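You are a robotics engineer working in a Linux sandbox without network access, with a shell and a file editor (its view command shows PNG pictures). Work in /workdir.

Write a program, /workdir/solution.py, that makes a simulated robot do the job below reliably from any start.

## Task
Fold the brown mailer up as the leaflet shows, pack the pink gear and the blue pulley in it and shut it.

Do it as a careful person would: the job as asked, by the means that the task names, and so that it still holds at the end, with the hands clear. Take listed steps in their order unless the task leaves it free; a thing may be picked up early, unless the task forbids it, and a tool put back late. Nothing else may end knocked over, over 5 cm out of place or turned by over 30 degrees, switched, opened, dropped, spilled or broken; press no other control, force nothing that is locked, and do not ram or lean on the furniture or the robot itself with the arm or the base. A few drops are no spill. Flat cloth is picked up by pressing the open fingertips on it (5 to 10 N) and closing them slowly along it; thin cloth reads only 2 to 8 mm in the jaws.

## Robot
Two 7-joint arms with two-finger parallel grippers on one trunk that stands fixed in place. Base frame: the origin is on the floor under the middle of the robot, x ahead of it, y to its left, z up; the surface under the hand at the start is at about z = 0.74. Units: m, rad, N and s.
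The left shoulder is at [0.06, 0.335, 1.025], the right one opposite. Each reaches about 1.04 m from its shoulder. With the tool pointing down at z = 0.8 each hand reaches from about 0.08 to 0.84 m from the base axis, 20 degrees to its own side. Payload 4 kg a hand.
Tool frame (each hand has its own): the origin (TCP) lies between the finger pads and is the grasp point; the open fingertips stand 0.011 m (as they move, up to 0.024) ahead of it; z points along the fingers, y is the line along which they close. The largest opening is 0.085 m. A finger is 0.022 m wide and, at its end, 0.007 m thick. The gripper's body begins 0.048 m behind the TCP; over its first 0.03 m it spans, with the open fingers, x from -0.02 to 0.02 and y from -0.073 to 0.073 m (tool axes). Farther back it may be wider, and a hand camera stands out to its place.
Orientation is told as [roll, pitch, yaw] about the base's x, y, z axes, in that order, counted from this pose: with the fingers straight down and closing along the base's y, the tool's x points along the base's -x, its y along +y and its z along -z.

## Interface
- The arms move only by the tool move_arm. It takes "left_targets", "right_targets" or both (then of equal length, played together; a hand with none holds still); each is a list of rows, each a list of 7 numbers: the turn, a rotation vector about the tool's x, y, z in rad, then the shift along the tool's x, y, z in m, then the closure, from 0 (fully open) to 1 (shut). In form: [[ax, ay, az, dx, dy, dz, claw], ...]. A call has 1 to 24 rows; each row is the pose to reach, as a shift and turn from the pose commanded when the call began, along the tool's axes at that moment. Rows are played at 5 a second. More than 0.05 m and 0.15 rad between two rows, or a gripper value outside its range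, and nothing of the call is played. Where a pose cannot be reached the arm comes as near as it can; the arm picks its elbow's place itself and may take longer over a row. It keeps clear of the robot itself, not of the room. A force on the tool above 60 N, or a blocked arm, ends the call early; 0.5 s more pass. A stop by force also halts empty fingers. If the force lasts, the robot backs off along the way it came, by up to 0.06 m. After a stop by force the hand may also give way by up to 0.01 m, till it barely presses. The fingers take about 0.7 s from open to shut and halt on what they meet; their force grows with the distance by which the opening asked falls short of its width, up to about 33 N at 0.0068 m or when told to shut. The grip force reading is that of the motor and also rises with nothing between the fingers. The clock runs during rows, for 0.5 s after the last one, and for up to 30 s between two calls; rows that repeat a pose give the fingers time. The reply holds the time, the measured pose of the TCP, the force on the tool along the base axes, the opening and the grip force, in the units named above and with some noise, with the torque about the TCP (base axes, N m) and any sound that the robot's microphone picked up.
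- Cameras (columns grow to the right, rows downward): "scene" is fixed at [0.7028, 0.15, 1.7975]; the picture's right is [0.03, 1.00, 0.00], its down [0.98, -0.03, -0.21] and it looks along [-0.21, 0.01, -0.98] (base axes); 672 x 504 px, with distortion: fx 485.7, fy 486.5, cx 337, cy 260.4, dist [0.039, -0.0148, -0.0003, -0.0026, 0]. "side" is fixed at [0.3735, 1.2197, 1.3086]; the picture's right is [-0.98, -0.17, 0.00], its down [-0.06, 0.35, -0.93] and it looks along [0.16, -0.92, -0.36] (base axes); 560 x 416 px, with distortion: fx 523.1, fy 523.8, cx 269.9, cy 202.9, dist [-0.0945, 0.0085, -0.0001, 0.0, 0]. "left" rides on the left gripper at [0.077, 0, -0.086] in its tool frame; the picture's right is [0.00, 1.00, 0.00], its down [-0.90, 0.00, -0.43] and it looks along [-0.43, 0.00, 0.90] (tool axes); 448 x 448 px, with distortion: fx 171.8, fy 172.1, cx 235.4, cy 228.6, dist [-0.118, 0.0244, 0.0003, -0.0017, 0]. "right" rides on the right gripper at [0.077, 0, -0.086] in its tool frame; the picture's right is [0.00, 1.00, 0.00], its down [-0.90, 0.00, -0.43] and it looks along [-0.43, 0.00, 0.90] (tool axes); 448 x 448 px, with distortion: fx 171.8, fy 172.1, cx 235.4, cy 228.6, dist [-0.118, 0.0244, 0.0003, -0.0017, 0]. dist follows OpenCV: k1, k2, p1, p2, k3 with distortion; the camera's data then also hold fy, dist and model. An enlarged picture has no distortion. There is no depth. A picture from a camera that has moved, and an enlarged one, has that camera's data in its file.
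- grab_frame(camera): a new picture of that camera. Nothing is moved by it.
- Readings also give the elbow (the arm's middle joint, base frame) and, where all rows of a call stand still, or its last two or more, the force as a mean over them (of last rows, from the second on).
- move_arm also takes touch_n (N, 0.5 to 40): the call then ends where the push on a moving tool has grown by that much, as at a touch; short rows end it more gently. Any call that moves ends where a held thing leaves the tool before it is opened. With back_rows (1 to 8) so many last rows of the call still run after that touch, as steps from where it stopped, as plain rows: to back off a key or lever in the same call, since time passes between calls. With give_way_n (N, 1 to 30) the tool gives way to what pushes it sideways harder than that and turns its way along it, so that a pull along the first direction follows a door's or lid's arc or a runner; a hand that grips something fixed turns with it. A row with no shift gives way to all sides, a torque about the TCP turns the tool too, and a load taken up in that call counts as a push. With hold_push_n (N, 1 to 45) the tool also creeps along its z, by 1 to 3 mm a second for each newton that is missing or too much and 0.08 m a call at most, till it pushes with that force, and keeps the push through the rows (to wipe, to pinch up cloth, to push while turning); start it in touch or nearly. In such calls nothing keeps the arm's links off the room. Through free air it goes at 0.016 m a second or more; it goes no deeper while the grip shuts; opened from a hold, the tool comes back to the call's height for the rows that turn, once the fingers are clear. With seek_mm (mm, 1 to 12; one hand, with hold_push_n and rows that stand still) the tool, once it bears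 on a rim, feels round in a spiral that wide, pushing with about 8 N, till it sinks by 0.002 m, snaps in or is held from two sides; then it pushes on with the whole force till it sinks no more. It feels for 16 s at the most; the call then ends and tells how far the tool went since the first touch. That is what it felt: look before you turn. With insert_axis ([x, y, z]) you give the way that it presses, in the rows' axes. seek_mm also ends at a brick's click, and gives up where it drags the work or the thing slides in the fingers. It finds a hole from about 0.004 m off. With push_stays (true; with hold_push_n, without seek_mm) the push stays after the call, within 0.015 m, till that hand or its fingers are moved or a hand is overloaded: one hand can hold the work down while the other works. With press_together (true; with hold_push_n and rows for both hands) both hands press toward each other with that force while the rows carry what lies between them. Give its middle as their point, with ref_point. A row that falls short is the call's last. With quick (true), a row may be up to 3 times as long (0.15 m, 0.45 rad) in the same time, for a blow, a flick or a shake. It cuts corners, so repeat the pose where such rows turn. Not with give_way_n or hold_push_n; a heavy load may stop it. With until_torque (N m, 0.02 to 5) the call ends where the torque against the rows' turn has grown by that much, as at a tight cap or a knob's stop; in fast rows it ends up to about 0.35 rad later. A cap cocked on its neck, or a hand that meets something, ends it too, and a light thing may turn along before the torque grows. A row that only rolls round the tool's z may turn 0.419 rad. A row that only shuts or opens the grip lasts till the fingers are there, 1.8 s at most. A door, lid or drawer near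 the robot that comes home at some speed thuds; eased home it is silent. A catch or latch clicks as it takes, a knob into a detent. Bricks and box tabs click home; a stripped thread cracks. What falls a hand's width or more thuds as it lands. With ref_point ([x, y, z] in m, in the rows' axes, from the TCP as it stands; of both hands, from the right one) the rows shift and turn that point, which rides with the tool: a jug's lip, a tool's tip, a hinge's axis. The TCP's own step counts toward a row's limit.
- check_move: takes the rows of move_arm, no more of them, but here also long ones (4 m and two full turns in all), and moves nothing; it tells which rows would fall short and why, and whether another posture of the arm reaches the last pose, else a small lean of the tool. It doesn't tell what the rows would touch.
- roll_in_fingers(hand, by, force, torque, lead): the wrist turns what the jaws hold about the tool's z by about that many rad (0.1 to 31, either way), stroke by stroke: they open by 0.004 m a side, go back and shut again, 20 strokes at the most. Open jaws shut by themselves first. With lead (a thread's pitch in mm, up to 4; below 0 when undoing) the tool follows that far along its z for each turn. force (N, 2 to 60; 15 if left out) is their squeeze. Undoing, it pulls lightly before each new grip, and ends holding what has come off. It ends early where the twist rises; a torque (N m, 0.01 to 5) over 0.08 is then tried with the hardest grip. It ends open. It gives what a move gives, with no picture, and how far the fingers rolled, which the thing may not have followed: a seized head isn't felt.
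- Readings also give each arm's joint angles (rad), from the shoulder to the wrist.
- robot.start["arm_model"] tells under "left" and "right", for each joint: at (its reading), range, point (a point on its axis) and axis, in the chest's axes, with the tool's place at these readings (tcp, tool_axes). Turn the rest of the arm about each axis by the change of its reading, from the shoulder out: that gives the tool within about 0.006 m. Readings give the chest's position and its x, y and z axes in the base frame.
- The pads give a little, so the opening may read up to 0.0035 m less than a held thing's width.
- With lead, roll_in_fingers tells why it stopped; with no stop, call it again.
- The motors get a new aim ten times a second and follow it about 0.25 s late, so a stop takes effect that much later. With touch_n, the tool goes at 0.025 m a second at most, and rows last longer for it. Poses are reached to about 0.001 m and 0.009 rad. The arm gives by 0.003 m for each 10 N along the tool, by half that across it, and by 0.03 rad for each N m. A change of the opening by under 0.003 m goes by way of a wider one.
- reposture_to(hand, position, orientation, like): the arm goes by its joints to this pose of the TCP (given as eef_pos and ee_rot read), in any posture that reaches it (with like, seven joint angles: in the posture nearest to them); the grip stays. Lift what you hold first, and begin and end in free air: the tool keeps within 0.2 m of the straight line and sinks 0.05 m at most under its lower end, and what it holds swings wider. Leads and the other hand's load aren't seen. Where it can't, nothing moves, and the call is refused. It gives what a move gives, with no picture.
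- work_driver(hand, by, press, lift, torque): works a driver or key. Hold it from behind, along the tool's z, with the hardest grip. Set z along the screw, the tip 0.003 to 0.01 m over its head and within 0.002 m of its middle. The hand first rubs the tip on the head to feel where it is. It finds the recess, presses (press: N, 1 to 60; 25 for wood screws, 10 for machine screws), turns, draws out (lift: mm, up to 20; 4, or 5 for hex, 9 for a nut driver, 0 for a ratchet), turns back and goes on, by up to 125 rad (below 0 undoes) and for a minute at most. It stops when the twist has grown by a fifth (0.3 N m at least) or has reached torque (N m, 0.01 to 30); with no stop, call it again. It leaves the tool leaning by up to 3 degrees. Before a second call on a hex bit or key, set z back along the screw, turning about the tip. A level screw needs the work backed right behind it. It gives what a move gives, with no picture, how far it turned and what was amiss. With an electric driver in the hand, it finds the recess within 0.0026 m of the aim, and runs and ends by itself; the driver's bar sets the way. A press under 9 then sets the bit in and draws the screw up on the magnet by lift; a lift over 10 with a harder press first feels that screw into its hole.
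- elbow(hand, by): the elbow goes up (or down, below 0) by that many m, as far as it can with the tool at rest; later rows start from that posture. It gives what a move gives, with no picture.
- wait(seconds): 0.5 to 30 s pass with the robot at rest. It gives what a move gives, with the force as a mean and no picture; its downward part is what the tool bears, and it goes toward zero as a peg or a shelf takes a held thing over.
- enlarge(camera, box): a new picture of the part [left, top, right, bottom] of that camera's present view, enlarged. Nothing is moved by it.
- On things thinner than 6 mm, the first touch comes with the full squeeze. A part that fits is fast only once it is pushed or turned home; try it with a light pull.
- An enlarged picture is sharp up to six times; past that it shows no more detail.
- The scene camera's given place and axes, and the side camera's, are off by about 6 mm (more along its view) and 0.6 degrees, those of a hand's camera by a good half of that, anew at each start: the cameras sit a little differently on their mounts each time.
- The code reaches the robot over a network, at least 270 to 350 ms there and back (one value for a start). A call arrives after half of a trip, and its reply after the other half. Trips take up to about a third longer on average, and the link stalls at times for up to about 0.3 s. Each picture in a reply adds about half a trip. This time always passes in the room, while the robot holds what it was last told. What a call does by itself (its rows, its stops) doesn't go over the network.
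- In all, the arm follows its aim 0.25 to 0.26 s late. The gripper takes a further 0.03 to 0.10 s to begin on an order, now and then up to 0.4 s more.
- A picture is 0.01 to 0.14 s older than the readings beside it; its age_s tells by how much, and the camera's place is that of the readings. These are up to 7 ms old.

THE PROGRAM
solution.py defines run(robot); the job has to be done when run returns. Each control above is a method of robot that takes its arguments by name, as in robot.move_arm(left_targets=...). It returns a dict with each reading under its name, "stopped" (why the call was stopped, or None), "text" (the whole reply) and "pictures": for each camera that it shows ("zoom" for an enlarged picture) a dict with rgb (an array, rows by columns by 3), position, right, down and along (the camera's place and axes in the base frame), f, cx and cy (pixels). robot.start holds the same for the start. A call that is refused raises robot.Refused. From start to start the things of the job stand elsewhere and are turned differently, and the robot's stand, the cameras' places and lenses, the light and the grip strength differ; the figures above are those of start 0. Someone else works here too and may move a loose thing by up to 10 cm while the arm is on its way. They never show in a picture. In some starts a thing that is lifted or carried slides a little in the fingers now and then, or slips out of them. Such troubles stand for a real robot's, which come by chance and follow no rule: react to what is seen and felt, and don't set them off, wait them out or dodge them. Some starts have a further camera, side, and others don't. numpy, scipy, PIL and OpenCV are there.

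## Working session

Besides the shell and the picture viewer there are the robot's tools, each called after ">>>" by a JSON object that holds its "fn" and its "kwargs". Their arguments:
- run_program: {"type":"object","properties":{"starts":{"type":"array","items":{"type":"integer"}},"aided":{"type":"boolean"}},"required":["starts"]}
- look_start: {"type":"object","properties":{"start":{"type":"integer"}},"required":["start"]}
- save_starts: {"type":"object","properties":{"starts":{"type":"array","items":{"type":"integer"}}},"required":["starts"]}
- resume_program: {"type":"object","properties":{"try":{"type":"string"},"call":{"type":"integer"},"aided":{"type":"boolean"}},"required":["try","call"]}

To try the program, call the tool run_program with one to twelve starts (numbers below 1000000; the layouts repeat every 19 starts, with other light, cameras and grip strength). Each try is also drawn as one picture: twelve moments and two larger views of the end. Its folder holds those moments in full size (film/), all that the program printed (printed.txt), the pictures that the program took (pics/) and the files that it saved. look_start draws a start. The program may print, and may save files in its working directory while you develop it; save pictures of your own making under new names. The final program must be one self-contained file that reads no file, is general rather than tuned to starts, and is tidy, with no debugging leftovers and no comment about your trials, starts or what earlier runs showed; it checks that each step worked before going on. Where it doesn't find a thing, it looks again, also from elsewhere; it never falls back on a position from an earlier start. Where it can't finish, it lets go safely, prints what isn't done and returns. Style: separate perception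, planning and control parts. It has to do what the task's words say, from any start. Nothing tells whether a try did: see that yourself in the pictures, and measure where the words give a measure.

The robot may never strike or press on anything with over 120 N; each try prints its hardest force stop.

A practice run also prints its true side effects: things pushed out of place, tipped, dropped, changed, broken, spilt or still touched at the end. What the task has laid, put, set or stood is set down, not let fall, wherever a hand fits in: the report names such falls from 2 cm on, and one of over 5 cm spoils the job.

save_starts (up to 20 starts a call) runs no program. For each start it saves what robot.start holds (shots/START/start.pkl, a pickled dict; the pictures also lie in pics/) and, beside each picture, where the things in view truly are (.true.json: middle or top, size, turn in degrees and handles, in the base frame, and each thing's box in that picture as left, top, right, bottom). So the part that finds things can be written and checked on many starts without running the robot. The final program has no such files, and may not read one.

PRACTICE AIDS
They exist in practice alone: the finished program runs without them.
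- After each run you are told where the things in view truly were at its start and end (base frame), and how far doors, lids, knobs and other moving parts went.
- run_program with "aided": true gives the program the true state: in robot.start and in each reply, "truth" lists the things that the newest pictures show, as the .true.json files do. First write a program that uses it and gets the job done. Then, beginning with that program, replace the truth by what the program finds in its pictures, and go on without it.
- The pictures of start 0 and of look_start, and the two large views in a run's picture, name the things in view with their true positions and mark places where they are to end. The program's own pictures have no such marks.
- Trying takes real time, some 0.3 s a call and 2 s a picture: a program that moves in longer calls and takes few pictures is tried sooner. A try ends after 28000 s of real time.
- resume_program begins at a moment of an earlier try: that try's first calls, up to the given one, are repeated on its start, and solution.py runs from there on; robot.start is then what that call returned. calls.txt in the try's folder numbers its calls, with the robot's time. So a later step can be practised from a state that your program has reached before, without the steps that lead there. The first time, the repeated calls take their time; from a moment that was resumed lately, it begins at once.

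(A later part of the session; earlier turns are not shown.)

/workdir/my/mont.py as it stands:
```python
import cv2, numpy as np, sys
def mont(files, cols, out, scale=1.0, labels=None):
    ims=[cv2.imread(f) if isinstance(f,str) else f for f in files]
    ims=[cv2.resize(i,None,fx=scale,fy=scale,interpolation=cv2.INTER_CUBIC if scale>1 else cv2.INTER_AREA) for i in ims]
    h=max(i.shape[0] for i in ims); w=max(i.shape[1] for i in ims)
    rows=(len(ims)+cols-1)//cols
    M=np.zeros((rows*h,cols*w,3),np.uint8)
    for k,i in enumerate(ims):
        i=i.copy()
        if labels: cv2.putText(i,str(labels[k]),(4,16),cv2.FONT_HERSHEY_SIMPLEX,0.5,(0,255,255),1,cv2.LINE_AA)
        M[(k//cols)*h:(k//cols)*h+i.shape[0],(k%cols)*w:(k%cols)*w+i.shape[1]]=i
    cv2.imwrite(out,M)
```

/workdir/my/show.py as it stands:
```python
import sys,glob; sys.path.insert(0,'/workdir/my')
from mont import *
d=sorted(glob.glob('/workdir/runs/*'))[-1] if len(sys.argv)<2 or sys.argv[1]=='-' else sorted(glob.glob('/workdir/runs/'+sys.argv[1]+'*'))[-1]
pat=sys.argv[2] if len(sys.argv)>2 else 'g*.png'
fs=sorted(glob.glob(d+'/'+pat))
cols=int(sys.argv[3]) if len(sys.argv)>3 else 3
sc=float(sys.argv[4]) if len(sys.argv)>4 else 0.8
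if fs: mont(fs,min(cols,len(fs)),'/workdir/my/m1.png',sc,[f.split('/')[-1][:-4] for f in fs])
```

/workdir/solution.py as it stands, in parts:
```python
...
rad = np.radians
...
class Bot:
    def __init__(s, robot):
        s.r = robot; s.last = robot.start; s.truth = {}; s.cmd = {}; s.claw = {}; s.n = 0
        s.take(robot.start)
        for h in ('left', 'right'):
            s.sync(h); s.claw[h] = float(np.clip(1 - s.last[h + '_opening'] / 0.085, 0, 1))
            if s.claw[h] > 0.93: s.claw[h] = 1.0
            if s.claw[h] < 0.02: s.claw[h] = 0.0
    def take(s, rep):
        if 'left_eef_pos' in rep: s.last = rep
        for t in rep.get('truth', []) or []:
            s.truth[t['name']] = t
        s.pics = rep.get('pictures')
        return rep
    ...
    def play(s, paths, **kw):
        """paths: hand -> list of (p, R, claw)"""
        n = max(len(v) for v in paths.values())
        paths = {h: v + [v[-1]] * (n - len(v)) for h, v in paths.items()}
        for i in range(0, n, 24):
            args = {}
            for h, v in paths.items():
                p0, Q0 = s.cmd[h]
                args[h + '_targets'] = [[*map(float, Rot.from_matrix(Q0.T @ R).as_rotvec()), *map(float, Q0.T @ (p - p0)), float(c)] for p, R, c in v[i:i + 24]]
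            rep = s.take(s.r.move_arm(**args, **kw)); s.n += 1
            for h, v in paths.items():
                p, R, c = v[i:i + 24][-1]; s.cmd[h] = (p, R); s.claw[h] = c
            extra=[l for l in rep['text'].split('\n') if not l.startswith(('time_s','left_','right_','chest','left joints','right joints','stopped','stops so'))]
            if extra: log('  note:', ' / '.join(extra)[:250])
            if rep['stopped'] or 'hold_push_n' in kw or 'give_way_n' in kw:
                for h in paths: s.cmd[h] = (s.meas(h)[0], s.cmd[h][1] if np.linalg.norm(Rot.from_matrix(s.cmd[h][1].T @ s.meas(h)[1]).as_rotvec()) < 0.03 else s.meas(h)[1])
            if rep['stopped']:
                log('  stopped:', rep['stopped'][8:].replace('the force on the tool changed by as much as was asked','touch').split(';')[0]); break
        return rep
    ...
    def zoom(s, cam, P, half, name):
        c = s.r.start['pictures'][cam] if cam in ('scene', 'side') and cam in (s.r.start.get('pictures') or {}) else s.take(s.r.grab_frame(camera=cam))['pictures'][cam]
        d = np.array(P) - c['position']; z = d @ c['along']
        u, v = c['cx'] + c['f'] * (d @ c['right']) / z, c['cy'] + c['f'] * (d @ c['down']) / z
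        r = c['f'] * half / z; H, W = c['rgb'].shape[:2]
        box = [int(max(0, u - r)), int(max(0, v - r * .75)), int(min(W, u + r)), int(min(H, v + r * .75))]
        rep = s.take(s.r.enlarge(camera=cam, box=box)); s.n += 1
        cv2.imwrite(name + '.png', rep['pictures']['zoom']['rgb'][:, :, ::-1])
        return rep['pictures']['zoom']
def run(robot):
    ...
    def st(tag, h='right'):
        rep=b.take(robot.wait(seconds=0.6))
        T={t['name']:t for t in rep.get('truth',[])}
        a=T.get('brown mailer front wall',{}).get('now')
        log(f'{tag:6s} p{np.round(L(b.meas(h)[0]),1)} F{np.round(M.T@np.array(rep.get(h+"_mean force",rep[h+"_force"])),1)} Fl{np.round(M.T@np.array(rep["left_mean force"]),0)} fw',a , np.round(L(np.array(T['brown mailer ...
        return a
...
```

>>> {"fn": "resume_program", "kwargs": {"try": "011_start1", "call": 51, "aided": true}}

```text
start 1: the program ran to its end; ended at 216 s after 38 calls; force stops 0; side effects: mailer is still touched; mailer back is still touched; picture: runs/012_start1/film.png
truly, at the start (base frame, m): brown mailer middle [0.442, -0.028, 0.741], turned -79.0 degrees; pink gear middle [0.668, 0.164, 0.748], turned -8.0 degrees; brown mailer inside top [0.446, -0.027, 0.743], turned -79.0 degrees; blue pulley middle [0.696, -0.239, 0.748], turned 82.0 degrees; brown mailer left back ear middle [0.5, 0.094, 0.741], turned to 0.0 degrees (shut 90.0, open 0.0); brown mailer left lid wing middle [0.581, 0.102, 0.741], turned to 0.0 degrees (shut 90.0, open 0.0); brown mailer left wall top middle [0.412, 0.122, 0.741], turned to -0.0 degrees (shut 90.0, open 0.0); brown mailer left inner wall middle [0.405, 0.154, 0.741], turned to -0.0 degrees (shut 90.0, open 0.0); brown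 mailer left outer wall middle [0.418, 0.089, 0.741], turned to -0.0 degrees (shut 90.0, open 0.0); brown mailer back wall middle [0.522, -0.011, 0.741], turned to -0.0 degrees (shut 90.0, open 0.0); brown mailer lid middle [0.601, 0.005, 0.741], turned to -0.0 degrees (shut 90.0, open 0.0); heat sink middle [0.48, 0.335, 0.746], turned -93.0 degrees; brown mailer right inner wall middle [0.479, -0.21, 0.741], turned to -0.0 degrees (shut 90.0, open 0.0); brown mailer right wall top middle [0.472, -0.177, 0.741], turned to -0.0 degrees (shut 90.0, open 0.0); brown mailer left front ear middle [0.342, 0.062, 0.741], turned to -0.0 degrees (shut 90.0, open 0.0); heat sink middle [0.42, 0.335, 0.746], turned -85.0 degrees
truly, at the end (base frame, m): brown mailer middle [0.456, -0.032, 0.741], turned -78.0 degrees; pink gear middle [0.668, 0.164, 0.748], turned -8.0 degrees; brown mailer inside top [0.46, -0.031, 0.743], turned -78.0 degrees; blue pulley middle [0.696, -0.239, 0.748], turned 82.0 degrees; brown mailer back wall middle [0.537, -0.014, 0.741], turned to 0.0 degrees (shut 90.0, open 0.0); brown mailer front wall middle [0.377, -0.049, 0.748], turned to 13.1 degrees (shut 90.0, open 0.0); brown mailer left back ear middle [0.512, 0.09, 0.742], turned to 0.2 degrees (shut 90.0, open 0.0); brown mailer lid middle [0.615, 0.003, 0.742], turned to 0.5 degrees (shut 90.0, open 0.0); brown mailer right front ear middle [0.401, -0.154, 0.748], turned to -0.0 degrees (shut 90.0, open 0.0); brown mailer right back ear middle [0.558, -0.12, 0.742], turned to 0.1 degrees (shut 90.0, open 0.0); brown mailer left outer wall middle [0.431, 0.085, 0.742], turned to 0.7 degrees (shut 90.0, open 0.0); brown mailer right outer wall middle [0.482, -0.148, 0.742], turned to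 0.7 degrees (shut 90.0, open 0.0); brown mailer left front ear middle [0.356, 0.056, 0.748], turned to -0.0 degrees (shut 90.0, open 0.0); brown mailer left lid wing middle [0.594, 0.1, 0.742], turned to -0.0 degrees (shut 90.0, open 0.0); brown mailer right lid wing middle [0.636, -0.094, 0.742], turned to -0.0 degrees (shut 90.0, open 0.0); brown mailer left wall top middle [0.424, 0.118, 0.742], turned to -0.0 degrees (shut 90.0, open 0.0)
truly, parts that move: brown mailer left back ear turns from 90 (shut) to 0 (open) degrees: 0 at the start, 0 to 0.2 on the way, 0.2 at the end; brown mailer left lid wing turns from 90 (shut) to 0 (open) degrees: 0 at the start, 0 to 0 on the way, -0 at the end; brown mailer left wall top turns from 90 (shut) to 0 (open) degrees: -0 at the start, -0 to -0 on the way, -0 at the end; brown mailer left inner wall turns from 90 (shut) to 0 (open) degrees: -0 at the start, -0 to -0 on the way, -0 at the end; brown mailer left outer wall turns from 90 (shut) to 0 (open) degrees: -0 at the start, -0 to 1.2 on the way, 0.7 at the end; brown mailer back wall turns from 90 (shut) to 0 (open) degrees: -0 at the start, -0 to 7.7 on the way, 0 at the end; brown mailer lid turns from 90 (shut) to 0 (open) degrees: -0 at the start, -0 to 0.7 on the way, 0.5 at the end; brown mailer right inner wall turns from 90 (shut) to 0 (open) degrees: -0 at the start, -0 to -0 on the way, -0 at the end
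```

```bash
cd /workdir; cut -c1-250 $(ls -d runs/* | tail -1)/log.txt; python3 my/show.py - 'g*' 4 0.7
```

```text
start  p[  23.9 -145.2   36.6] F[ 0.1 -0.   0.3] Fl[-7. -5. 24.] fw 13.1 [0. 0. 2.] 0
under  p[  23.5 -121.6   39.9] F[ 0.5 -4.4  0.2] Fl[-6. -4. 25.] fw 20.9 [1. 1. 2.] 1
tilt   p[  24.1 -120.    33. ] F[ 0.2 -0.6 -0.8] Fl[-5. -2. 24.] fw 23.3 [1. 2. 4.] 2
to60   p[ 23.7 -98.5  47.8] F[ 0.6 -3.9 -0.6] Fl[-4. -1. 25.] fw 37.6 [2. 3. 8.] 8
 back  p[  21.9 -132.7   38.8] F[-0.  -0.2 -0. ] Fl[-4. -2. 24.] fw 17.7 [2. 2. 2.] 0
to75   p[ 23.2 -87.4  51.9] F[ 0.1 -0.  -0. ] Fl[-4. -2. 24.] fw 12.9 [3. 3. 1.] 0
 back  p[  21.8 -132.4   37.7] F[-0.  -0.   0.1] Fl[-5. -2. 25.] fw 12.9 [3. 3. 1.] 0
to90   p[ 23.2 -76.9  53.6] F[ 0.1 -0.1  0.2] Fl[-5. -2. 25.] fw 12.9 [3. 3. 1.] 0
 back  p[  21.  -133.9   38.9] F[-0.  -0.1  0.1] Fl[-4. -2. 25.] fw 12.9 [3. 3. 1.] 0
to105  p[ 23.  -66.2  52.6] F[-0.2 -0.  -0.1] Fl[-4. -2. 25.] fw 12.8 [3. 3. 1.] 0
 back  p[  21.6 -131.8   37.6] F[ 0.1 -0.2  0.2] Fl[-4. -2. 25.] fw 12.9 [3. 3. 1.] 0
to120  p[ 23.6 -57.3  47.6] F[0. 0. 0.] Fl[-3. -2. 25.] fw 12.9 [3. 3. 1.] 0
 back  p[  21.5 -133.3   38.5] F[0.1 0.2 0. ] Fl[-4. -2. 25.] fw 13.0 [3. 3. 1.] 0
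to130  p[ 23.4 -49.7  43.6] F[0.1 0.  0.3] Fl[-4. -2. 25.] fw 12.9 [3. 3. 1.] 0
 back  p[  20.9 -133.3   38.9] F[-0.1 -0.1  0.1] Fl[-3. -2. 25.] fw 13.0 [3. 3. 1.] 0
10s    p[  20.9 -133.4   38.9] F[-0.1 -0.2 -0.1] Fl[-4. -2. 25.] fw 13.0 [3. 3. 1.] 0
40s    p[  20.9 -133.3   38.9] F[ 0.2 -0.1  0.3] Fl[-3. -1. 24.] fw 13.1 [3. 3. 1.] 0
70s    p[  20.9 -133.3   38.9] F[-0.4  0.   0.1] Fl[-2. -1. 24.] fw 13.1 [4. 2. 1.] 0
```

```bash
cd /workdir; cat > my/lib1.py <<'E'
import numpy as np, cv2, pickle
from scipy.spatial.transform import Rotation as Rot
np.set_printoptions(precision=1, suppress=True, linewidth=160)
R0 = np.diag([-1.0, 1.0, -1.0]); rad = np.radians; A = lambda *a: np.array(a, float)
def log(*a):
    with open('log.txt', 'a') as f: print(*a, file=f)
def rz(a): return Rot.from_euler('z', a, degrees=True).as_matrix()
def dirv(a): return A(np.cos(rad(a)), np.sin(rad(a)), 0)
def ahead(w): return 10.5 + np.sqrt(57.5**2 - (37 - (85.4 - w) / 2)**2) - 44
# hand state: [x,y,z of fingertip middle (mm, base), yaw (deg), lean x, lean y (deg), opening mm]
def toolR(s): return Rot.from_rotvec(rad(A(-s[5], s[4], 0))).as_matrix() @ rz(s[3]) @ R0
def tcp(s): return (s[:3] - toolR(s)[:, 2] * ahead(max(s[6], 0))) / 1000
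def wrap(h, yaw): return (yaw + 50) % 360 - 50 if h == 'left' else (yaw - 50) % -360 + 50
class Bot:
    def __init__(s, robot):
        s.r = robot; s.last = robot.start; s.truth = {}; s.cmd = {}; s.n = 0; s.c = A(0,0,740); s.yaw = 0
        s.take(robot.start)
        for h in ('left', 'right'): s.cmd[h] = s.meas(h)
        for h in s.cmd:
            if s.cmd[h][6] < 4: s.cmd[h][6] = 0
    def take(s, rep):
        if 'left_eef_pos' in rep: s.last = rep
        s.fresh = {t['name']: t for t in rep.get('truth', []) or []}; s.truth.update(s.fresh)
        return rep
    PIV = {'back wall':(0,51.5),'front wall':(0,-51.5),'left outer wall':(-88.2,0),'right outer wall':(88.2,0)}
    def locate(s):
        m = s.truth['brown mailer']; s.c = A(*m['centre'][:2], 0.74) * 1000; s.yaw = m['yaw']
        ax = [(np.degrees(np.arctan2(*(A(*t['pivot'][:2])*1000 - s.c[:2])[::-1]) - np.arctan2(*s.PIV[n[13:]][::-1])) - s.yaw + 180) % 360 - 180 for n, t in s.fresh.items() if n[13:] in s.PIV]
        if ax: s.yaw += float(np.clip(np.mean(ax), -.5, .5))
    def W(s, p): return s.c + rz(s.yaw) @ A(*p)
    def L(s, p): return rz(-s.yaw) @ (p[:3] - s.c)
    def P(s, h, p, cam, lean=(0, 0), w=0, at=(0, 0, 0)):
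        """mailer frame; cam: azimuth of the camera side; lean: where the hand's body goes; at: tool point put at p"""
        l = rz(s.yaw) @ A(*lean, 0); st = A(0, 0, 0, wrap(h, cam + s.yaw - 180), l[0], l[1], w)
        st[:3] = s.W(p) - toolR(st) @ A(*at); return st
    def meas(s, h):
        R = Rot.from_euler('xyz', s.last[h + '_ee_rot']).as_matrix() @ R0; up = -R[:, 2]
        t = np.degrees(np.arccos(np.clip(up[2], -1, 1))); l = up[:2] / max(np.linalg.norm(up[:2]), 1e-9) * t
        Y = Rot.from_rotvec(rad(A(-l[1], l[0], 0))).as_matrix().T @ R @ R0; yaw = np.degrees(np.arctan2(Y[1, 0], Y[0, 0]))
        yaw = wrap(h, yaw) if h not in s.cmd else s.cmd[h][3] + (yaw - s.cmd[h][3] + 180) % 360 - 180
        w = s.cmd[h][6] if h in s.cmd else min(85, s.last[h + '_opening'] * 1000)
        return A(*(A(*s.last[h + '_eef_pos']) * 1000 + R[:, 2] * ahead(max(w, 0))), yaw, *l, w)
    def F(s, h): return rz(-s.yaw) @ A(*s.last.get(h + '_mean force', s.last[h + '_force']))
    def play(s, paths, **kw):
        n = max(len(v) for v in paths.values()); paths = {h: v + [v[-1]] * (n - len(v)) for h, v in paths.items()}
        for i in range(0, n, 24):
            args = {}
            for h, v in paths.items():
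                p0, Q0 = tcp(s.cmd[h]), toolR(s.cmd[h])
                args[h + '_targets'] = [[*map(float, Rot.from_matrix(Q0.T @ toolR(q)).as_rotvec()), *map(float, Q0.T @ (tcp(q) - p0)), float(np.clip(1 - q[6] / 85, 0, 1))] for q in v[i:i + 24]]
            rep = s.take(s.r.move_arm(**args, **kw)); s.n += 1
            for h, v in paths.items(): s.cmd[h] = v[i:i + 24][-1].copy()
            extra = [l for l in rep['text'].split('\n') if not l.startswith(('time_s', 'left_', 'right_', 'chest', 'left joints', 'right joints', 'stopped', 'stops so'))]
            if extra: log('  note:', ' / '.join(extra)[:200])
            far = [h for h in paths if np.linalg.norm((s.meas(h) - s.cmd[h])[:3]) > 12]
            if far and not rep['stopped'] and 'hold_push_n' not in kw: log('  FAR', far, [s.meas(h) - s.cmd[h] for h in far])
            if rep['stopped'] or 'hold_push_n' in kw or 'give_way_n' in kw or far:
                for h in paths:
                    m = s.meas(h); s.cmd[h][:3] = m[:3]
                    if abs(m - s.cmd[h])[3:6].max() > 2.5: s.cmd[h][3:6] = m[3:6]
            if rep['stopped']:
                if 'touch_n' not in kw or 'as was asked;' not in rep['stopped']: log('  stopped:', rep['stopped'][8:].split(';')[0])
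                break
        return rep
    def line(s, h, way, step, turn):
        out = []; a = s.cmd[h]
        for q in way:
            d = q - a; ang = abs(d[3]) + np.hypot(d[4], d[5])
            n = int(max(1, np.ceil(np.linalg.norm(d[:3]) / step), np.ceil(ang / turn), np.ceil(abs(d[6]) / 25)))
            out += [a + d * k / n for k in range(1, n + 1)]; a = q
        return out
    def go(s, h, *way, step=35, turn=7.5, **kw): return s.play({h: s.line(h, way, step, turn)}, **kw)
    def both(s, left, right, step=35, turn=7.5, **kw): return s.play({'left': s.line('left', left, step, turn), 'right': s.line('right', right, step, turn)}, **kw)
    def rel(s, h, d):
        q = s.cmd[h].copy(); q[:3] += rz(s.yaw) @ A(*d); return q
    def axis(s, h, d): return [float(v) for v in toolR(s.cmd[h]).T @ rz(s.yaw) @ A(*d)]
    def hold(s, h, n=30):
        s.go(h, s.rel(h, (0, 0, -25)), step=3, touch_n=2)
        s.play({h: [s.cmd[h]] * 7}, hold_push_n=n, push_stays=True, insert_axis=s.axis(h, (0, 0, -1)))
    def angles(s):
        return ' '.join(f"{''.join(w[0] for w in n.split()[2:])}={t['now']:.0f}" for n, t in sorted(s.fresh.items()) if 'now' in t and n.startswith('brown') and abs(t['now']) > 0.9)
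    def st(s, tag, h='right', wait=True):
        if wait: s.take(s.r.wait(seconds=0.6)); s.n += 1
        m = s.truth['brown mailer']
        log(f"{tag:7s}n{s.n} {h[0]}{s.L(s.meas(h))} F{s.F(h)} m{np.round(s.L(A(*m['centre'])*1000))} {m['yaw']-s.yaw:.0f} {m['tilt']} | {s.angles()}".replace('. ',' ').replace('  ',' ').replace('  ',' '))
    def zoom(s, cam, P, half, name):
        if not hasattr(s, 'cams'): s.cams = {}
        if cam not in s.cams or cam in ('left', 'right'): s.cams[cam] = s.take(s.r.grab_frame(camera=cam))['pictures'][cam]; s.n += 1
        c = s.cams[cam]; d = s.W(P) / 1000 - c['position']; z = d @ c['along']
        u, v = c['cx'] + c['f'] * (d @ c['right']) / z, c['cy'] + c['f'] * (d @ c['down']) / z
        r = c['f'] * half / 1000 / z; H, W = c['rgb'].shape[:2]
        rep = s.take(s.r.enlarge(camera=cam, box=[int(max(0, u - r)), int(max(0, v - r * .75)), int(min(W, u + r)), int(min(H, v + r * .75))])); s.n += 1
        cv2.imwrite(name + '.png', rep['pictures']['zoom']['rgb'][:, :, ::-1])
        return rep['pictures']['zoom']
def pry(b, h, edge, out, cam, half, N=12, rise=28):
    """friction-lift the edge at point edge (x,y); out: azimuth pointing away from the card"""
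    u = dirv(out); e = A(*edge, 0)
    b.go(h, b.P(h, e + u * (half + 6) + A(0,0,60), cam), b.P(h, e + u * (half + 6) + A(0,0,12), cam))
    b.go(h, b.rel(h, (0, 0, -20)), step=3, touch_n=2)
    b.go(h, b.rel(h, -u * 4), step=1.5, hold_push_n=2)
    b.play({h: [b.cmd[h]] * 4}, hold_push_n=N, insert_axis=b.axis(h, -u)); b.st('edge', h, False)
    b.go(h, b.rel(h, (0, 0, rise)), step=2, hold_push_n=N, insert_axis=b.axis(h, -u)); b.st('pried', h, False)
    b.go(h, b.rel(h, u * 15), step=8); b.st('let go', h, False)
def arc(b, h, piv, out, cam, at, tilt, pts):
    """poses with the tool point at polar places (r, angle) round the crease through piv"""
    u = dirv(out)
    return [b.P(h, A(*piv, 1.5) + u * (r * np.cos(rad(a)) + 1.5*np.sin(rad(a))) + A(0, 0, r * np.sin(rad(a))-1.5*np.cos(rad(a))), cam, u[:2] * tilt, at=at) for r, a in pts]
E
cat > my/e4.py <<'E'
def run(robot):
    b = Bot(robot); b.locate()
    b.both([b.P('left', (-35, 0, 120), 270, (-25, 0)), b.P('left', (-35, 0, 18), 270, (-25, 0))], [b.P('right', (80, -150, 150), 270)])
    b.hold('left', 35); b.take(robot.grab_frame(camera='scene')); b.locate()
    pry(b, 'right', (40, -112.5), 270, 270, 11)
    b.locate()
    at = (-11, 0, 0)
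    b.go('right', b.P('right', (40, -125, 11), 270, (0, -25), at=at), step=10)
    b.go('right', *arc(b, 'right', (40, -51.5), 270, 270, at, 25, [(62, 10.5), (57, 12), (56, 20), (55, 30), (53, 45)]), step=5); b.st('45')
    for amax in (60, 75, 90, 105, 120, 135):
        b.go('right', *arc(b, 'right', (40, -51.5), 270, 270, at, 25, [(50, a) for a in range(amax-30 if amax>60 else 45, amax+1, 15)]), step=6); b.st(f'to{amax}')
        b.go('right', *arc(b, 'right', (40, -51.5), 270, 270, at, 25, [(50, amax-15),(50, amax-30)]), step=8); b.st(f' back')
    b.take(robot.wait(seconds=10)); b.st('10s')
    b.take(robot.wait(seconds=30)); b.st('40s')
    b.zoom('side', (0, -50, 30), 150, 'g2')
E
cat my/lib1.py my/e4.py > solution.py
```

```text
(no output)
```

>>> {"fn": "run_program", "kwargs": {"starts": [1], "aided": true}}

```text
start 1: the program ran to its end; ended at 116 s after 43 calls; force stops 0; side effects: mailer is still touched; picture: runs/013_start1/film.png
truly, at the start (base frame, m): brown mailer middle [0.442, -0.028, 0.741], turned -79.0 degrees; pink gear middle [0.668, 0.164, 0.748], turned -8.0 degrees; brown mailer inside top [0.446, -0.027, 0.743], turned -79.0 degrees; blue pulley middle [0.696, -0.239, 0.748], turned 82.0 degrees; brown mailer left back ear middle [0.5, 0.094, 0.741], turned to 0.0 degrees (shut 90.0, open 0.0); brown mailer left lid wing middle [0.581, 0.102, 0.741], turned to 0.0 degrees (shut 90.0, open 0.0); brown mailer left wall top middle [0.412, 0.122, 0.741], turned to -0.0 degrees (shut 90.0, open 0.0); brown mailer left inner wall middle [0.405, 0.154, 0.741], turned to -0.0 degrees (shut 90.0, open 0.0); brown mailer left outer wall middle [0.418, 0.089, 0.741], turned to -0.0 degrees (shut 90.0, open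 0.0); brown mailer back wall middle [0.522, -0.011, 0.741], turned to -0.0 degrees (shut 90.0, open 0.0); brown mailer lid middle [0.601, 0.005, 0.741], turned to -0.0 degrees (shut 90.0, open 0.0); heat sink middle [0.48, 0.335, 0.746], turned -93.0 degrees; brown mailer right inner wall middle [0.479, -0.21, 0.741], turned to -0.0 degrees (shut 90.0, open 0.0); brown mailer right wall top middle [0.472, -0.177, 0.741], turned to -0.0 degrees (shut 90.0, open 0.0); brown mailer left front ear middle [0.342, 0.062, 0.741], turned to -0.0 degrees (shut 90.0, open 0.0); heat sink middle [0.42, 0.335, 0.746], turned -85.0 degrees
truly, at the end (base frame, m): brown mailer middle [0.448, -0.03, 0.741], turned -77.0 degrees; pink gear middle [0.668, 0.164, 0.748], turned -8.0 degrees; brown mailer inside top [0.452, -0.029, 0.743], turned -77.0 degrees; blue pulley middle [0.696, -0.239, 0.748], turned 82.0 degrees; brown mailer left outer wall middle [0.421, 0.086, 0.742], turned to 0.2 degrees (shut 90.0, open 0.0); brown mailer front wall middle [0.369, -0.049, 0.742], turned to 0.1 degrees (shut 90.0, open 0.0); brown mailer back wall middle [0.528, -0.011, 0.742], turned to 0.0 degrees (shut 90.0, open 0.0); brown mailer right front ear middle [0.394, -0.153, 0.742], turned to 0.0 degrees (shut 90.0, open 0.0); brown mailer left front ear middle [0.345, 0.056, 0.742], turned to 0.1 degrees (shut 90.0, open 0.0); brown mailer left back ear middle [0.502, 0.093, 0.742], turned to 0.1 degrees (shut 90.0, open 0.0); brown mailer left wall top middle [0.413, 0.119, 0.742], turned to -0.0 degrees (shut 90.0, open 0.0); brown mailer right outer wall middle [0.475, -0.146, 0.742], turned to 0.2 degrees (shut 90.0, open 0.0); brown mailer left inner wall middle [0.405, 0.151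, 0.742], turned to -0.0 degrees (shut 90.0, open 0.0); brown mailer right wall top middle [0.483, -0.179, 0.742], turned to -0.0 degrees (shut 90.0, open 0.0); brown mailer right back ear middle [0.551, -0.116, 0.742], turned to 0.0 degrees (shut 90.0, open 0.0); brown mailer lid middle [0.606, 0.007, 0.742], turned to -0.0 degrees (shut 90.0, open 0.0)
truly, parts that move: brown mailer left back ear turns from 90 (shut) to 0 (open) degrees: 0 at the start, 0 to 0.1 on the way, 0.1 at the end; brown mailer left lid wing turns from 90 (shut) to 0 (open) degrees: 0 at the start, 0 to 0 on the way, 0 at the end; brown mailer left wall top turns from 90 (shut) to 0 (open) degrees: -0 at the start, -0 to -0 on the way, -0 at the end; brown mailer left inner wall turns from 90 (shut) to 0 (open) degrees: -0 at the start, -0 to -0 on the way, -0 at the end; brown mailer left outer wall turns from 90 (shut) to 0 (open) degrees: -0 at the start, -0 to 0.2 on the way, 0.2 at the end; brown mailer back wall turns from 90 (shut) to 0 (open) degrees: -0 at the start, -0 to -0 on the way, 0 at the end; brown mailer lid turns from 90 (shut) to 0 (open) degrees: -0 at the start, -0.1 to -0 on the way, -0 at the end; brown mailer right inner wall turns from 90 (shut) to 0 (open) degrees: -0 at the start, -0 to -0 on the way, -0 at the end
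```

```bash
cd /workdir; cut -c1-250 $(ls -d runs/* | tail -1)/log.txt; python3 my/show.py - 'g*' 4 0.7
```

```text
edge n7 r[ 39.7 -122.5 0.3] F[ 0.4 -6.6 4.7] m[0 1 1.] 1 0 | 
pried n8 r[ 39 -101.4 27.4] F[-0.4 0.9 0.2] m[2 5 1.] 2 0 | 
let go n9 r[ 39.5 -117.3 26.8] F[-0.1 0.7 -0.4] m[2 6 1.] 2 0 | 
45  n12 r[ 40.3 -100.6 33 ] F[ 0.1 -0.1 0.1] m[0 0 1.] -0 0 | 
to60 n14 r[ 40.6 -87 38.2] F[-0 -0.2 -0.1] m[0 0 1.] -0 0 | 
 back n16 r[ 40.1 -105.3 20.4] F[ 0.1 -0 0.3] m[0 0 1.] -0 0 | 
to75 n18 r[ 40.8 -75.7 44.4] F[ 0 -0.3 -0.2] m[0 0 1.] -0 0 | 
 back n20 r[ 40.7 -98.3 31.5] F[ 0 -0.1 -0.1] m[0 0 1.] -0 0 | 
to90 n22 r[ 39.5 -63.4 47.1] F[ 0.1 -0.1 0 ] m[0 0 1.] -0 0 | 
 back n24 r[ 40.2 -88.6 39.8] F[ 0.1 -0.2 -0.1] m[0 0 1.] -0 0 | 
to105 n26 r[ 40.5 -49.9 44.9] F[ 0 -0.2 -0 ] m[0 0 1.] -0 0 | 
 back n28 r[ 39.3 -77.1 44.4] F[ 0.1 -0.1 -0.1] m[0 0 1.] -0 0 | 
to120 n30 r[ 39 -38.5 40.7] F[-0.1 -0.1 0.1] m[0 0 1.] -0 0 | 
 back n32 r[ 40.1 -62.3 46.6] F[ 0.2 -0.4 -0.2] m[0 0 1.] -0 0 | 
to135 n34 r[ 40.6 -27.3 33.7] F[-0.2 0.2 -0.2] m[0 0 1.] -0 0 | 
 back n36 r[ 40 -49.9 45.9] F[-0.1 -0.2 -0.1] m[0 0 1.] -0 0 | 
10s n37 r[ 40 -49.9 45.9] F[ 0 -0 -0.1] m[0 0 1.] -0 0 | 
40s n38 r[ 40 -49.9 45.9] F[-0.2 -0.2 0.3] m[ 1 -0 1.] -0 0 | 
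```

```bash
cd /workdir; python3 - <<'E'
s=open('my/lib1.py').read()
i=s.index("def pry("); j=s.index("def arc(")
s=s[:i]+'''def pry(b, h, edge, out, cam, half, r=61, N=20, top=28):
    """friction-lift the edge at point edge (x,y); out: azimuth pointing away from the card"""
    u = dirv(out); e = A(*edge, 0)
    b.go(h, b.P(h, e + u * (half + 6) + A(0,0,60), cam), b.P(h, e + u * (half + 6) + A(0,0,12), cam))
    b.go(h, b.rel(h, (0, 0, -20)), step=3, touch_n=2)
    b.go(h, b.rel(h, -u * 4), step=1.5, hold_push_n=2)
    b.play({h: [b.cmd[h]] * 8}, hold_push_n=N, insert_axis=b.axis(h, -u)); b.st('edge', h, False)
    way = [b.rel(h, -u * r * (1 - np.cos(rad(a))) + A(0, 0, 2 + r * np.sin(rad(a)))) for a in np.linspace(0, top, 20)]
    b.play({h: way}, hold_push_n=N, insert_axis=b.axis(h, -u)); b.st('pried', h, False)
    b.go(h, b.rel(h, u * 15), step=8); b.st('let go', h, False)
'''+s[j:]
open('my/lib1.py','w').write(s)
E
cat > my/e4.py <<'E'
def run(robot):
    b = Bot(robot); b.locate()
    b.both([b.P('left', (-60, 0, 150), 0), b.P('left', (30, -5, 60), 90, (0, 20)), b.P('left', (30, -5, 18), 90, (0, 20))], [b.P('right', (120, -150, 150), 270)])
    b.hold('left', 45); b.take(robot.grab_frame(camera='scene')); b.locate()
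    pry(b, 'right', (30, -112.5), 270, 270, 11)
    b.locate()
    if b.truth['brown mailer front wall']['now'] < 8: return
    at = (-11, 0, 0)
    b.go('right', b.P('right', (40, -125, 11), 270, (0, -25), at=at), step=10)
    b.go('right', *arc(b, 'right', (40, -51.5), 270, 270, at, 25, [(62, 10.5), (57, 12), (56, 20), (55, 30), (53, 45)]), step=5); b.st('45')
    for amax in (60, 75, 90, 105, 115):
        b.go('right', *arc(b, 'right', (40, -51.5), 270, 270, at, 25, [(50, a) for a in np.linspace(max(45,amax-30), amax, 3)]), step=6); b.st(f'to{amax}')
        b.go('right', *arc(b, 'right', (40, -51.5), 270, 270, at, 25, [(50, amax-15),(50, amax-30)]), step=8); b.st(f' back')
    b.take(robot.wait(seconds=10)); b.st('10s')
    b.take(robot.wait(seconds=30)); b.st('40s')
    b.zoom('side', (0, -50, 30), 150, 'g2')
E
cat my/lib1.py my/e4.py > solution.py
```

```text
(no output)
```

>>> {"fn": "run_program", "kwargs": {"starts": [1], "aided": true}}

```text
start 1: the program ran to its end; ended at 26 s after 11 calls; force stops 1, the hardest at 60 N; side effects: mailer is still touched; picture: runs/014_start1/film.png
truly, at the start (base frame, m): brown mailer middle [0.442, -0.028, 0.741], turned -79.0 degrees; pink gear middle [0.668, 0.164, 0.748], turned -8.0 degrees; brown mailer inside top [0.446, -0.027, 0.743], turned -79.0 degrees; blue pulley middle [0.696, -0.239, 0.748], turned 82.0 degrees; brown mailer left back ear middle [0.5, 0.094, 0.741], turned to 0.0 degrees (shut 90.0, open 0.0); brown mailer left lid wing middle [0.581, 0.102, 0.741], turned to 0.0 degrees (shut 90.0, open 0.0); brown mailer left wall top middle [0.412, 0.122, 0.741], turned to -0.0 degrees (shut 90.0, open 0.0); brown mailer left inner wall middle [0.405, 0.154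, 0.741], turned to -0.0 degrees (shut 90.0, open 0.0); brown mailer left outer wall middle [0.418, 0.089, 0.741], turned to -0.0 degrees (shut 90.0, open 0.0); brown mailer back wall middle [0.522, -0.011, 0.741], turned to -0.0 degrees (shut 90.0, open 0.0); brown mailer lid middle [0.601, 0.005, 0.741], turned to -0.0 degrees (shut 90.0, open 0.0); heat sink middle [0.48, 0.335, 0.746], turned -93.0 degrees; brown mailer right inner wall middle [0.479, -0.21, 0.741], turned to -0.0 degrees (shut 90.0, open 0.0); brown mailer right wall top middle [0.472, -0.177, 0.741], turned to -0.0 degrees (shut 90.0, open 0.0); brown mailer left front ear middle [0.342, 0.062, 0.741], turned to -0.0 degrees (shut 90.0, open 0.0); heat sink middle [0.42, 0.335, 0.746], turned -85.0 degrees
truly, at the end (base frame, m): brown mailer middle [0.455, -0.027, 0.741], turned -78.0 degrees; pink gear middle [0.668, 0.164, 0.748], turned -8.0 degrees; brown mailer inside top [0.459, -0.026, 0.743], turned -78.0 degrees; blue pulley middle [0.696, -0.239, 0.748], turned 82.0 degrees; brown mailer front wall middle [0.375, -0.043, 0.742], turned to 0.9 degrees (shut 90.0, open 0.0); brown mailer right outer wall middle [0.479, -0.143, 0.742], turned to 0.0 degrees (shut 90.0, open 0.0); brown mailer back wall middle [0.536, -0.01, 0.741], turned to 0.0 degrees (shut 90.0, open 0.0); brown mailer right front ear middle [0.398, -0.148, 0.742], turned to 0.0 degrees (shut 90.0, open 0.0); brown mailer right back ear middle [0.556, -0.116, 0.742], turned to 0.0 degrees (shut 90.0, open 0.0); brown mailer right wall top middle [0.486, -0.176, 0.742], turned to -0.0 degrees (shut 90.0, open 0.0); brown mailer left front ear middle [0.355, 0.062, 0.742], turned to 0.0 degrees (shut 90.0, open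 0.0); brown mailer left outer wall middle [0.431, 0.09, 0.742], turned to 0.0 degrees (shut 90.0, open 0.0); brown mailer right inner wall middle [0.493, -0.209, 0.742], turned to -0.0 degrees (shut 90.0, open 0.0); brown mailer left back ear middle [0.513, 0.095, 0.742], turned to 0.0 degrees (shut 90.0, open 0.0); brown mailer lid middle [0.614, 0.006, 0.742], turned to 0.1 degrees (shut 90.0, open 0.0); brown mailer right lid wing middle [0.635, -0.091, 0.742], turned to 0.0 degrees (shut 90.0, open 0.0)
truly, parts that move: brown mailer left back ear turns from 90 (shut) to 0 (open) degrees: 0 at the start, 0 to 0 on the way, 0 at the end; brown mailer left lid wing turns from 90 (shut) to 0 (open) degrees: 0 at the start, 0 to 0 on the way, 0 at the end; brown mailer left wall top turns from 90 (shut) to 0 (open) degrees: -0 at the start, -0 to -0 on the way, -0 at the end; brown mailer left inner wall turns from 90 (shut) to 0 (open) degrees: -0 at the start, -0 to -0 on the way, -0 at the end; brown mailer left outer wall turns from 90 (shut) to 0 (open) degrees: -0 at the start, -0 to -0 on the way, 0 at the end; brown mailer back wall turns from 90 (shut) to 0 (open) degrees: -0 at the start, -0 to -0 on the way, 0 at the end; brown mailer lid turns from 90 (shut) to 0 (open) degrees: -0 at the start, -0 to 0.1 on the way, 0.1 at the end; brown mailer right inner wall turns from 90 (shut) to 0 (open) degrees: -0 at the start, -0 to -0 on the way, -0 at the end
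```

```bash
cd /workdir; cut -c1-250 $(ls -d runs/* | tail -1)/log.txt; python3 my/show.py - 'g*' 4 0.7
```

```text
  stopped: in row 2 (left hand): the force on the tool passed its limit at 60 N (the readings are from after the stop)
edge n8 r[ 28.4 -122.6 -0 ] F[ 0.2 -1.5 2.8] m[1 1 1.] 1 0 | 
pried n9 r[ 27.5 -51.4 23 ] F[ -2.3 -17.9 -10.7] m[ 1 14 2.] 1 0 | 
  FAR ['right'] [array([ 9.2,  0.8,  7.7,  0.3, -0.7, -0.3,  0. ])]
let go n10 r[ 28.5 -57.2 30.7] F[ 1.1 -7.2 -0.8] m[ 2 13 1.] 1 0 | 
```

```bash
cd /workdir; cat runs/014_start1/calls.txt | tr '\n' ';'; cat > my/e5.py <<'E'
def run(robot):
    b = Bot(robot); b.locate()
    def t(tag,h): b.st(tag+f' t{b.last["time_s"]}',h,False)
    b.both([b.P('left', (-60, 0, 150), 0), b.P('left', (30, -5, 60), 90, (0, 15)), b.P('left', (30, -5, 18), 90, (0, 15))], [b.P('right', (120, -150, 150), 270)])
    h='left'
    b.go(h, b.rel(h, (0, 0, -25)), step=3, touch_n=2); t('touch',h)
    for k in range(3):
        b.go(h, b.rel(h, (0, 0, -3)), step=1); t('down3',h)
    b.play({h: [b.cmd[h]] * 5}, hold_push_n=35, push_stays=True, insert_axis=b.axis(h, (0, 0, -1))); t('hold',h)
    b.take(robot.grab_frame(camera='scene')); b.locate()
    h='right'; u=dirv(270); e=A(30,-112.5,0)
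    b.go(h, b.P(h, e + u * 17 + A(0,0,60), 270), b.P(h, e + u * 17 + A(0,0,12), 270))
    b.go(h, b.rel(h, (0, 0, -20)), step=3, touch_n=2); t('touch',h)
    b.go(h, b.rel(h, -u * 4), step=1.5, hold_push_n=2); t('slide',h)
    for k in range(4):
        b.go(h, b.rel(h, -u * 2), step=1); t('in2',h)
    b.st('L','left')
    r=61
    way = [b.rel(h, -u * (0.08*a+r * (1 - np.cos(rad(a)))) + A(0, 0, r * np.sin(rad(a)))) for a in np.linspace(0, 28, 17)[1:]]
    for k in range(4):
        b.play({h: way[4*k:4*k+4]}); t('lift',h)
    b.st('L','left')
    b.go(h, b.rel(h, u * 15), step=8); b.st('let go', h, False)
E
cat my/lib1.py my/e5.py > solution.py
```

```text
1 5.5 s move_arm;2 7.8 s move_arm;3 9.8 s move_arm;4 12.0 s move_arm;5 12.3 s grab_frame;6 15.3 s move_arm;7 17.2 s move_arm;8 18.7 s move_arm;9 19.9 s move_arm;10 24.8 s move_arm;11 26.0 s move_arm;
```

>>> {"fn": "run_program", "kwargs": {"starts": [1], "aided": true}}

```text
start 1: the program ran to its end; ended at 39 s after 22 calls; force stops 0; side effects: mailer is still touched; picture: runs/015_start1/film.png
truly, at the start (base frame, m): brown mailer middle [0.442, -0.028, 0.741], turned -79.0 degrees; pink gear middle [0.668, 0.164, 0.748], turned -8.0 degrees; brown mailer inside top [0.446, -0.027, 0.743], turned -79.0 degrees; blue pulley middle [0.696, -0.239, 0.748], turned 82.0 degrees; brown mailer left back ear middle [0.5, 0.094, 0.741], turned to 0.0 degrees (shut 90.0, open 0.0); brown mailer left lid wing middle [0.581, 0.102, 0.741], turned to 0.0 degrees (shut 90.0, open 0.0); brown mailer left wall top middle [0.412, 0.122, 0.741], turned to -0.0 degrees (shut 90.0, open 0.0); brown mailer left inner wall middle [0.405, 0.154, 0.741], turned to -0.0 degrees (shut 90.0,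 open 0.0); brown mailer left outer wall middle [0.418, 0.089, 0.741], turned to -0.0 degrees (shut 90.0, open 0.0); brown mailer back wall middle [0.522, -0.011, 0.741], turned to -0.0 degrees (shut 90.0, open 0.0); brown mailer lid middle [0.601, 0.005, 0.741], turned to -0.0 degrees (shut 90.0, open 0.0); heat sink middle [0.48, 0.335, 0.746], turned -93.0 degrees; brown mailer right inner wall middle [0.479, -0.21, 0.741], turned to -0.0 degrees (shut 90.0, open 0.0); brown mailer right wall top middle [0.472, -0.177, 0.741], turned to -0.0 degrees (shut 90.0, open 0.0); brown mailer left front ear middle [0.342, 0.062, 0.741], turned to -0.0 degrees (shut 90.0, open 0.0); heat sink middle [0.42, 0.335, 0.746], turned -85.0 degrees
truly, at the end (base frame, m): brown mailer middle [0.446, -0.029, 0.741], turned -78.0 degrees; pink gear middle [0.668, 0.164, 0.748], turned -8.0 degrees; brown mailer inside top [0.45, -0.028, 0.743], turned -78.0 degrees; blue pulley middle [0.696, -0.239, 0.748], turned 82.0 degrees; brown mailer front wall middle [0.366, -0.046, 0.745], turned to 7.6 degrees (shut 90.0, open 0.0); brown mailer back wall middle [0.527, -0.013, 0.742], turned to 0.1 degrees (shut 90.0, open 0.0); brown mailer right outer wall middle [0.47, -0.146, 0.742], turned to 0.5 degrees (shut 90.0, open 0.0); brown mailer right front ear middle [0.389, -0.151, 0.745], turned to 0.0 degrees (shut 90.0, open 0.0); brown mailer right back ear middle [0.547, -0.118, 0.742], turned to 0.1 degrees (shut 90.0, open 0.0); brown mailer right wall top middle [0.477, -0.179, 0.742], turned to -0.0 degrees (shut 90.0, open 0.0); brown mailer left front ear middle [0.346, 0.06, 0.745], turned to 0.0 degrees (shut 90.0, open 0.0); brown mailer left outer wall middle [0.422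, 0.087, 0.742], turned to 0.1 degrees (shut 90.0, open 0.0); brown mailer right inner wall middle [0.484, -0.211, 0.742], turned to -0.0 degrees (shut 90.0, open 0.0); brown mailer left back ear middle [0.503, 0.092, 0.742], turned to 0.0 degrees (shut 90.0, open 0.0); brown mailer lid middle [0.605, 0.003, 0.742], turned to -0.0 degrees (shut 90.0, open 0.0); brown mailer right lid wing middle [0.625, -0.094, 0.742], turned to 0.0 degrees (shut 90.0, open 0.0)
truly, parts that move: brown mailer left back ear turns from 90 (shut) to 0 (open) degrees: 0 at the start, 0 to 0 on the way, 0 at the end; brown mailer left lid wing turns from 90 (shut) to 0 (open) degrees: 0 at the start, 0 to 0 on the way, 0 at the end; brown mailer left wall top turns from 90 (shut) to 0 (open) degrees: -0 at the start, -0 to -0 on the way, -0 at the end; brown mailer left inner wall turns from 90 (shut) to 0 (open) degrees: -0 at the start, -0 to -0 on the way, -0 at the end; brown mailer left outer wall turns from 90 (shut) to 0 (open) degrees: -0 at the start, -0 to 0.1 on the way, 0.1 at the end; brown mailer back wall turns from 90 (shut) to 0 (open) degrees: -0 at the start, -0 to 0.1 on the way, 0.1 at the end; brown mailer lid turns from 90 (shut) to 0 (open) degrees: -0 at the start, -0 to -0 on the way, -0 at the end; brown mailer right inner wall turns from 90 (shut) to 0 (open) degrees: -0 at the start, -0 to -0 on the way, -0 at the end
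```

```bash
cd /workdir; cut -c1-250 $(ls -d runs/* | tail -1)/log.txt
```

```text
touch t9.6n3 l[30.1 -4.9 5.9] F[-1.1 -0.2 1.3] m[0 0 1.] -0 0 | 
down3 t11.1n4 l[30.1 -4.9 5.8] F[-1.1 -0.8 3 ] m[0 0 1.] -0 0 | 
down3 t12.5n5 l[30.1 -5 5.6] F[-0.8 -2.5 8 ] m[0 0 1.] -0 0 | 
down3 t14.0n6 l[30.1 -4.9 5.5] F[-2.4 -2.3 13.8] m[0 0 1.] -0 0 | 
hold t15.8n7 l[30.5 -5 5.2] F[-8.3 -5.9 30.8] m[0 0 1.] -0 0 | 
touch t21.1n9 r[ 30.2 -130.1 0.3] F[-0.1 -0.9 -0.5] m[0 0 1.] -0 0 | 
slide t22.5n10 r[ 29.3 -126.2 0.4] F[-0.1 -0.8 2.6] m[0 0 1.] -0 0 | 
in2 t23.9n11 r[ 29.1 -123.5 0.2] F[ 0.2 -2.8 5.9] m[0 0 1.] -0 0 | 
in2 t25.4n12 r[ 29.1 -123.1 0.3] F[-0.3 -5.1 5.7] m[0 0 1.] -0 0 | 
in2 t26.9n13 r[ 29.1 -122.9 0.4] F[-0.3 -8.7 7.2] m[0 1 1.] -0 0 | 
in2 t28.3n14 r[ 29.1 -122.9 0.4] F[-0.2 -9 7 ] m[0 1 1.] -0 0 | 
L  n15 l[31 -4.1 5.3] F[-8.4 -5.5 33.9] m[0 1 1.] -0 0 | 
lift t31.4n16 r[ 30.5 -120.8 4.5] F[-0.6 -4.6 -0.2] m[1 2 1.] 1 0 | fw=4
lift t33.1n17 r[ 30.6 -120 11 ] F[-0.2 -8.3 -1.8] m[1 2 1.] 1 0 | fw=10
lift t34.7n18 r[ 31 -117.4 17.5] F[ 0.8 -9.4 -1.4] m[2 4 1.] 1 0 | fw=16
lift t36.3n19 r[ 31.2 -114.4 25.7] F[ 0.6 -9.7 0.3] m[2 4 1.] 1 0 | fw=24
L  n20 l[32.9 -1 5 ] F[-5.6 -1.8 34.1] m[2 4 1.] 1 0 | fw=25
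let go n21 r[ 29.5 -123.5 28 ] F[-0.1 -0.4 -0.4] m[2 4 1.] 1 0 | fw=8
```

```bash
cd /workdir; python3 - <<'E'
s=open('my/lib1.py').read()
i=s.index("def pry("); j=s.index("def arc(")
s=s[:i]+'''def pry(b, h, edge, out, cam, half, r=61, over=12, top=36):
    """friction-lift the edge at point edge (x,y); out: azimuth pointing away from the card"""
    u = dirv(out); e = A(*edge, 0)
    b.go(h, b.P(h, e + u * (half + 5) + A(0,0,60), cam), b.P(h, e + u * (half + 5) + A(0,0,12), cam))
    b.go(h, b.rel(h, (0, 0, -20)), step=3, touch_n=2)
    b.go(h, b.rel(h, -u * 5 - A(0,0,1)), b.rel(h, -u * (5 + over)), step=2); b.st('edge', h, False)
    way = [b.rel(h, -u * (0.08 * a + r * (1 - np.cos(rad(a)))) + A(0, 0, r * np.sin(rad(a)))) for a in np.linspace(0, top, 19)[1:]]
    b.play({h: way}); b.st('pried', h, False)
    b.go(h, b.rel(h, u * (over + 15)), step=8); b.st('let go', h, False)
'''+s[j:]
s=s.replace("""        s.play({h: [s.cmd[h]] * 7}, hold_push_n=n, push_stays=True, insert_axis=s.axis(h, (0, 0, -1)))""","""        s.go(h, s.rel(h, (0, 0, -n / 1.9 - 1.5)), step=4)""")
s=s.replace("(s.meas(h) - s.cmd[h])[:3]) > 12]","(s.meas(h) - s.cmd[h])[:3]) > 28]")
open('my/lib1.py','w').write(s)
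E
sed -i "s/b.hold('left', 45)/b.hold('left', 32)/; s/(0, 20))/(0, 15))/g" my/e4.py; cat my/lib1.py my/e4.py > solution.py
```

```text
(no output)
```

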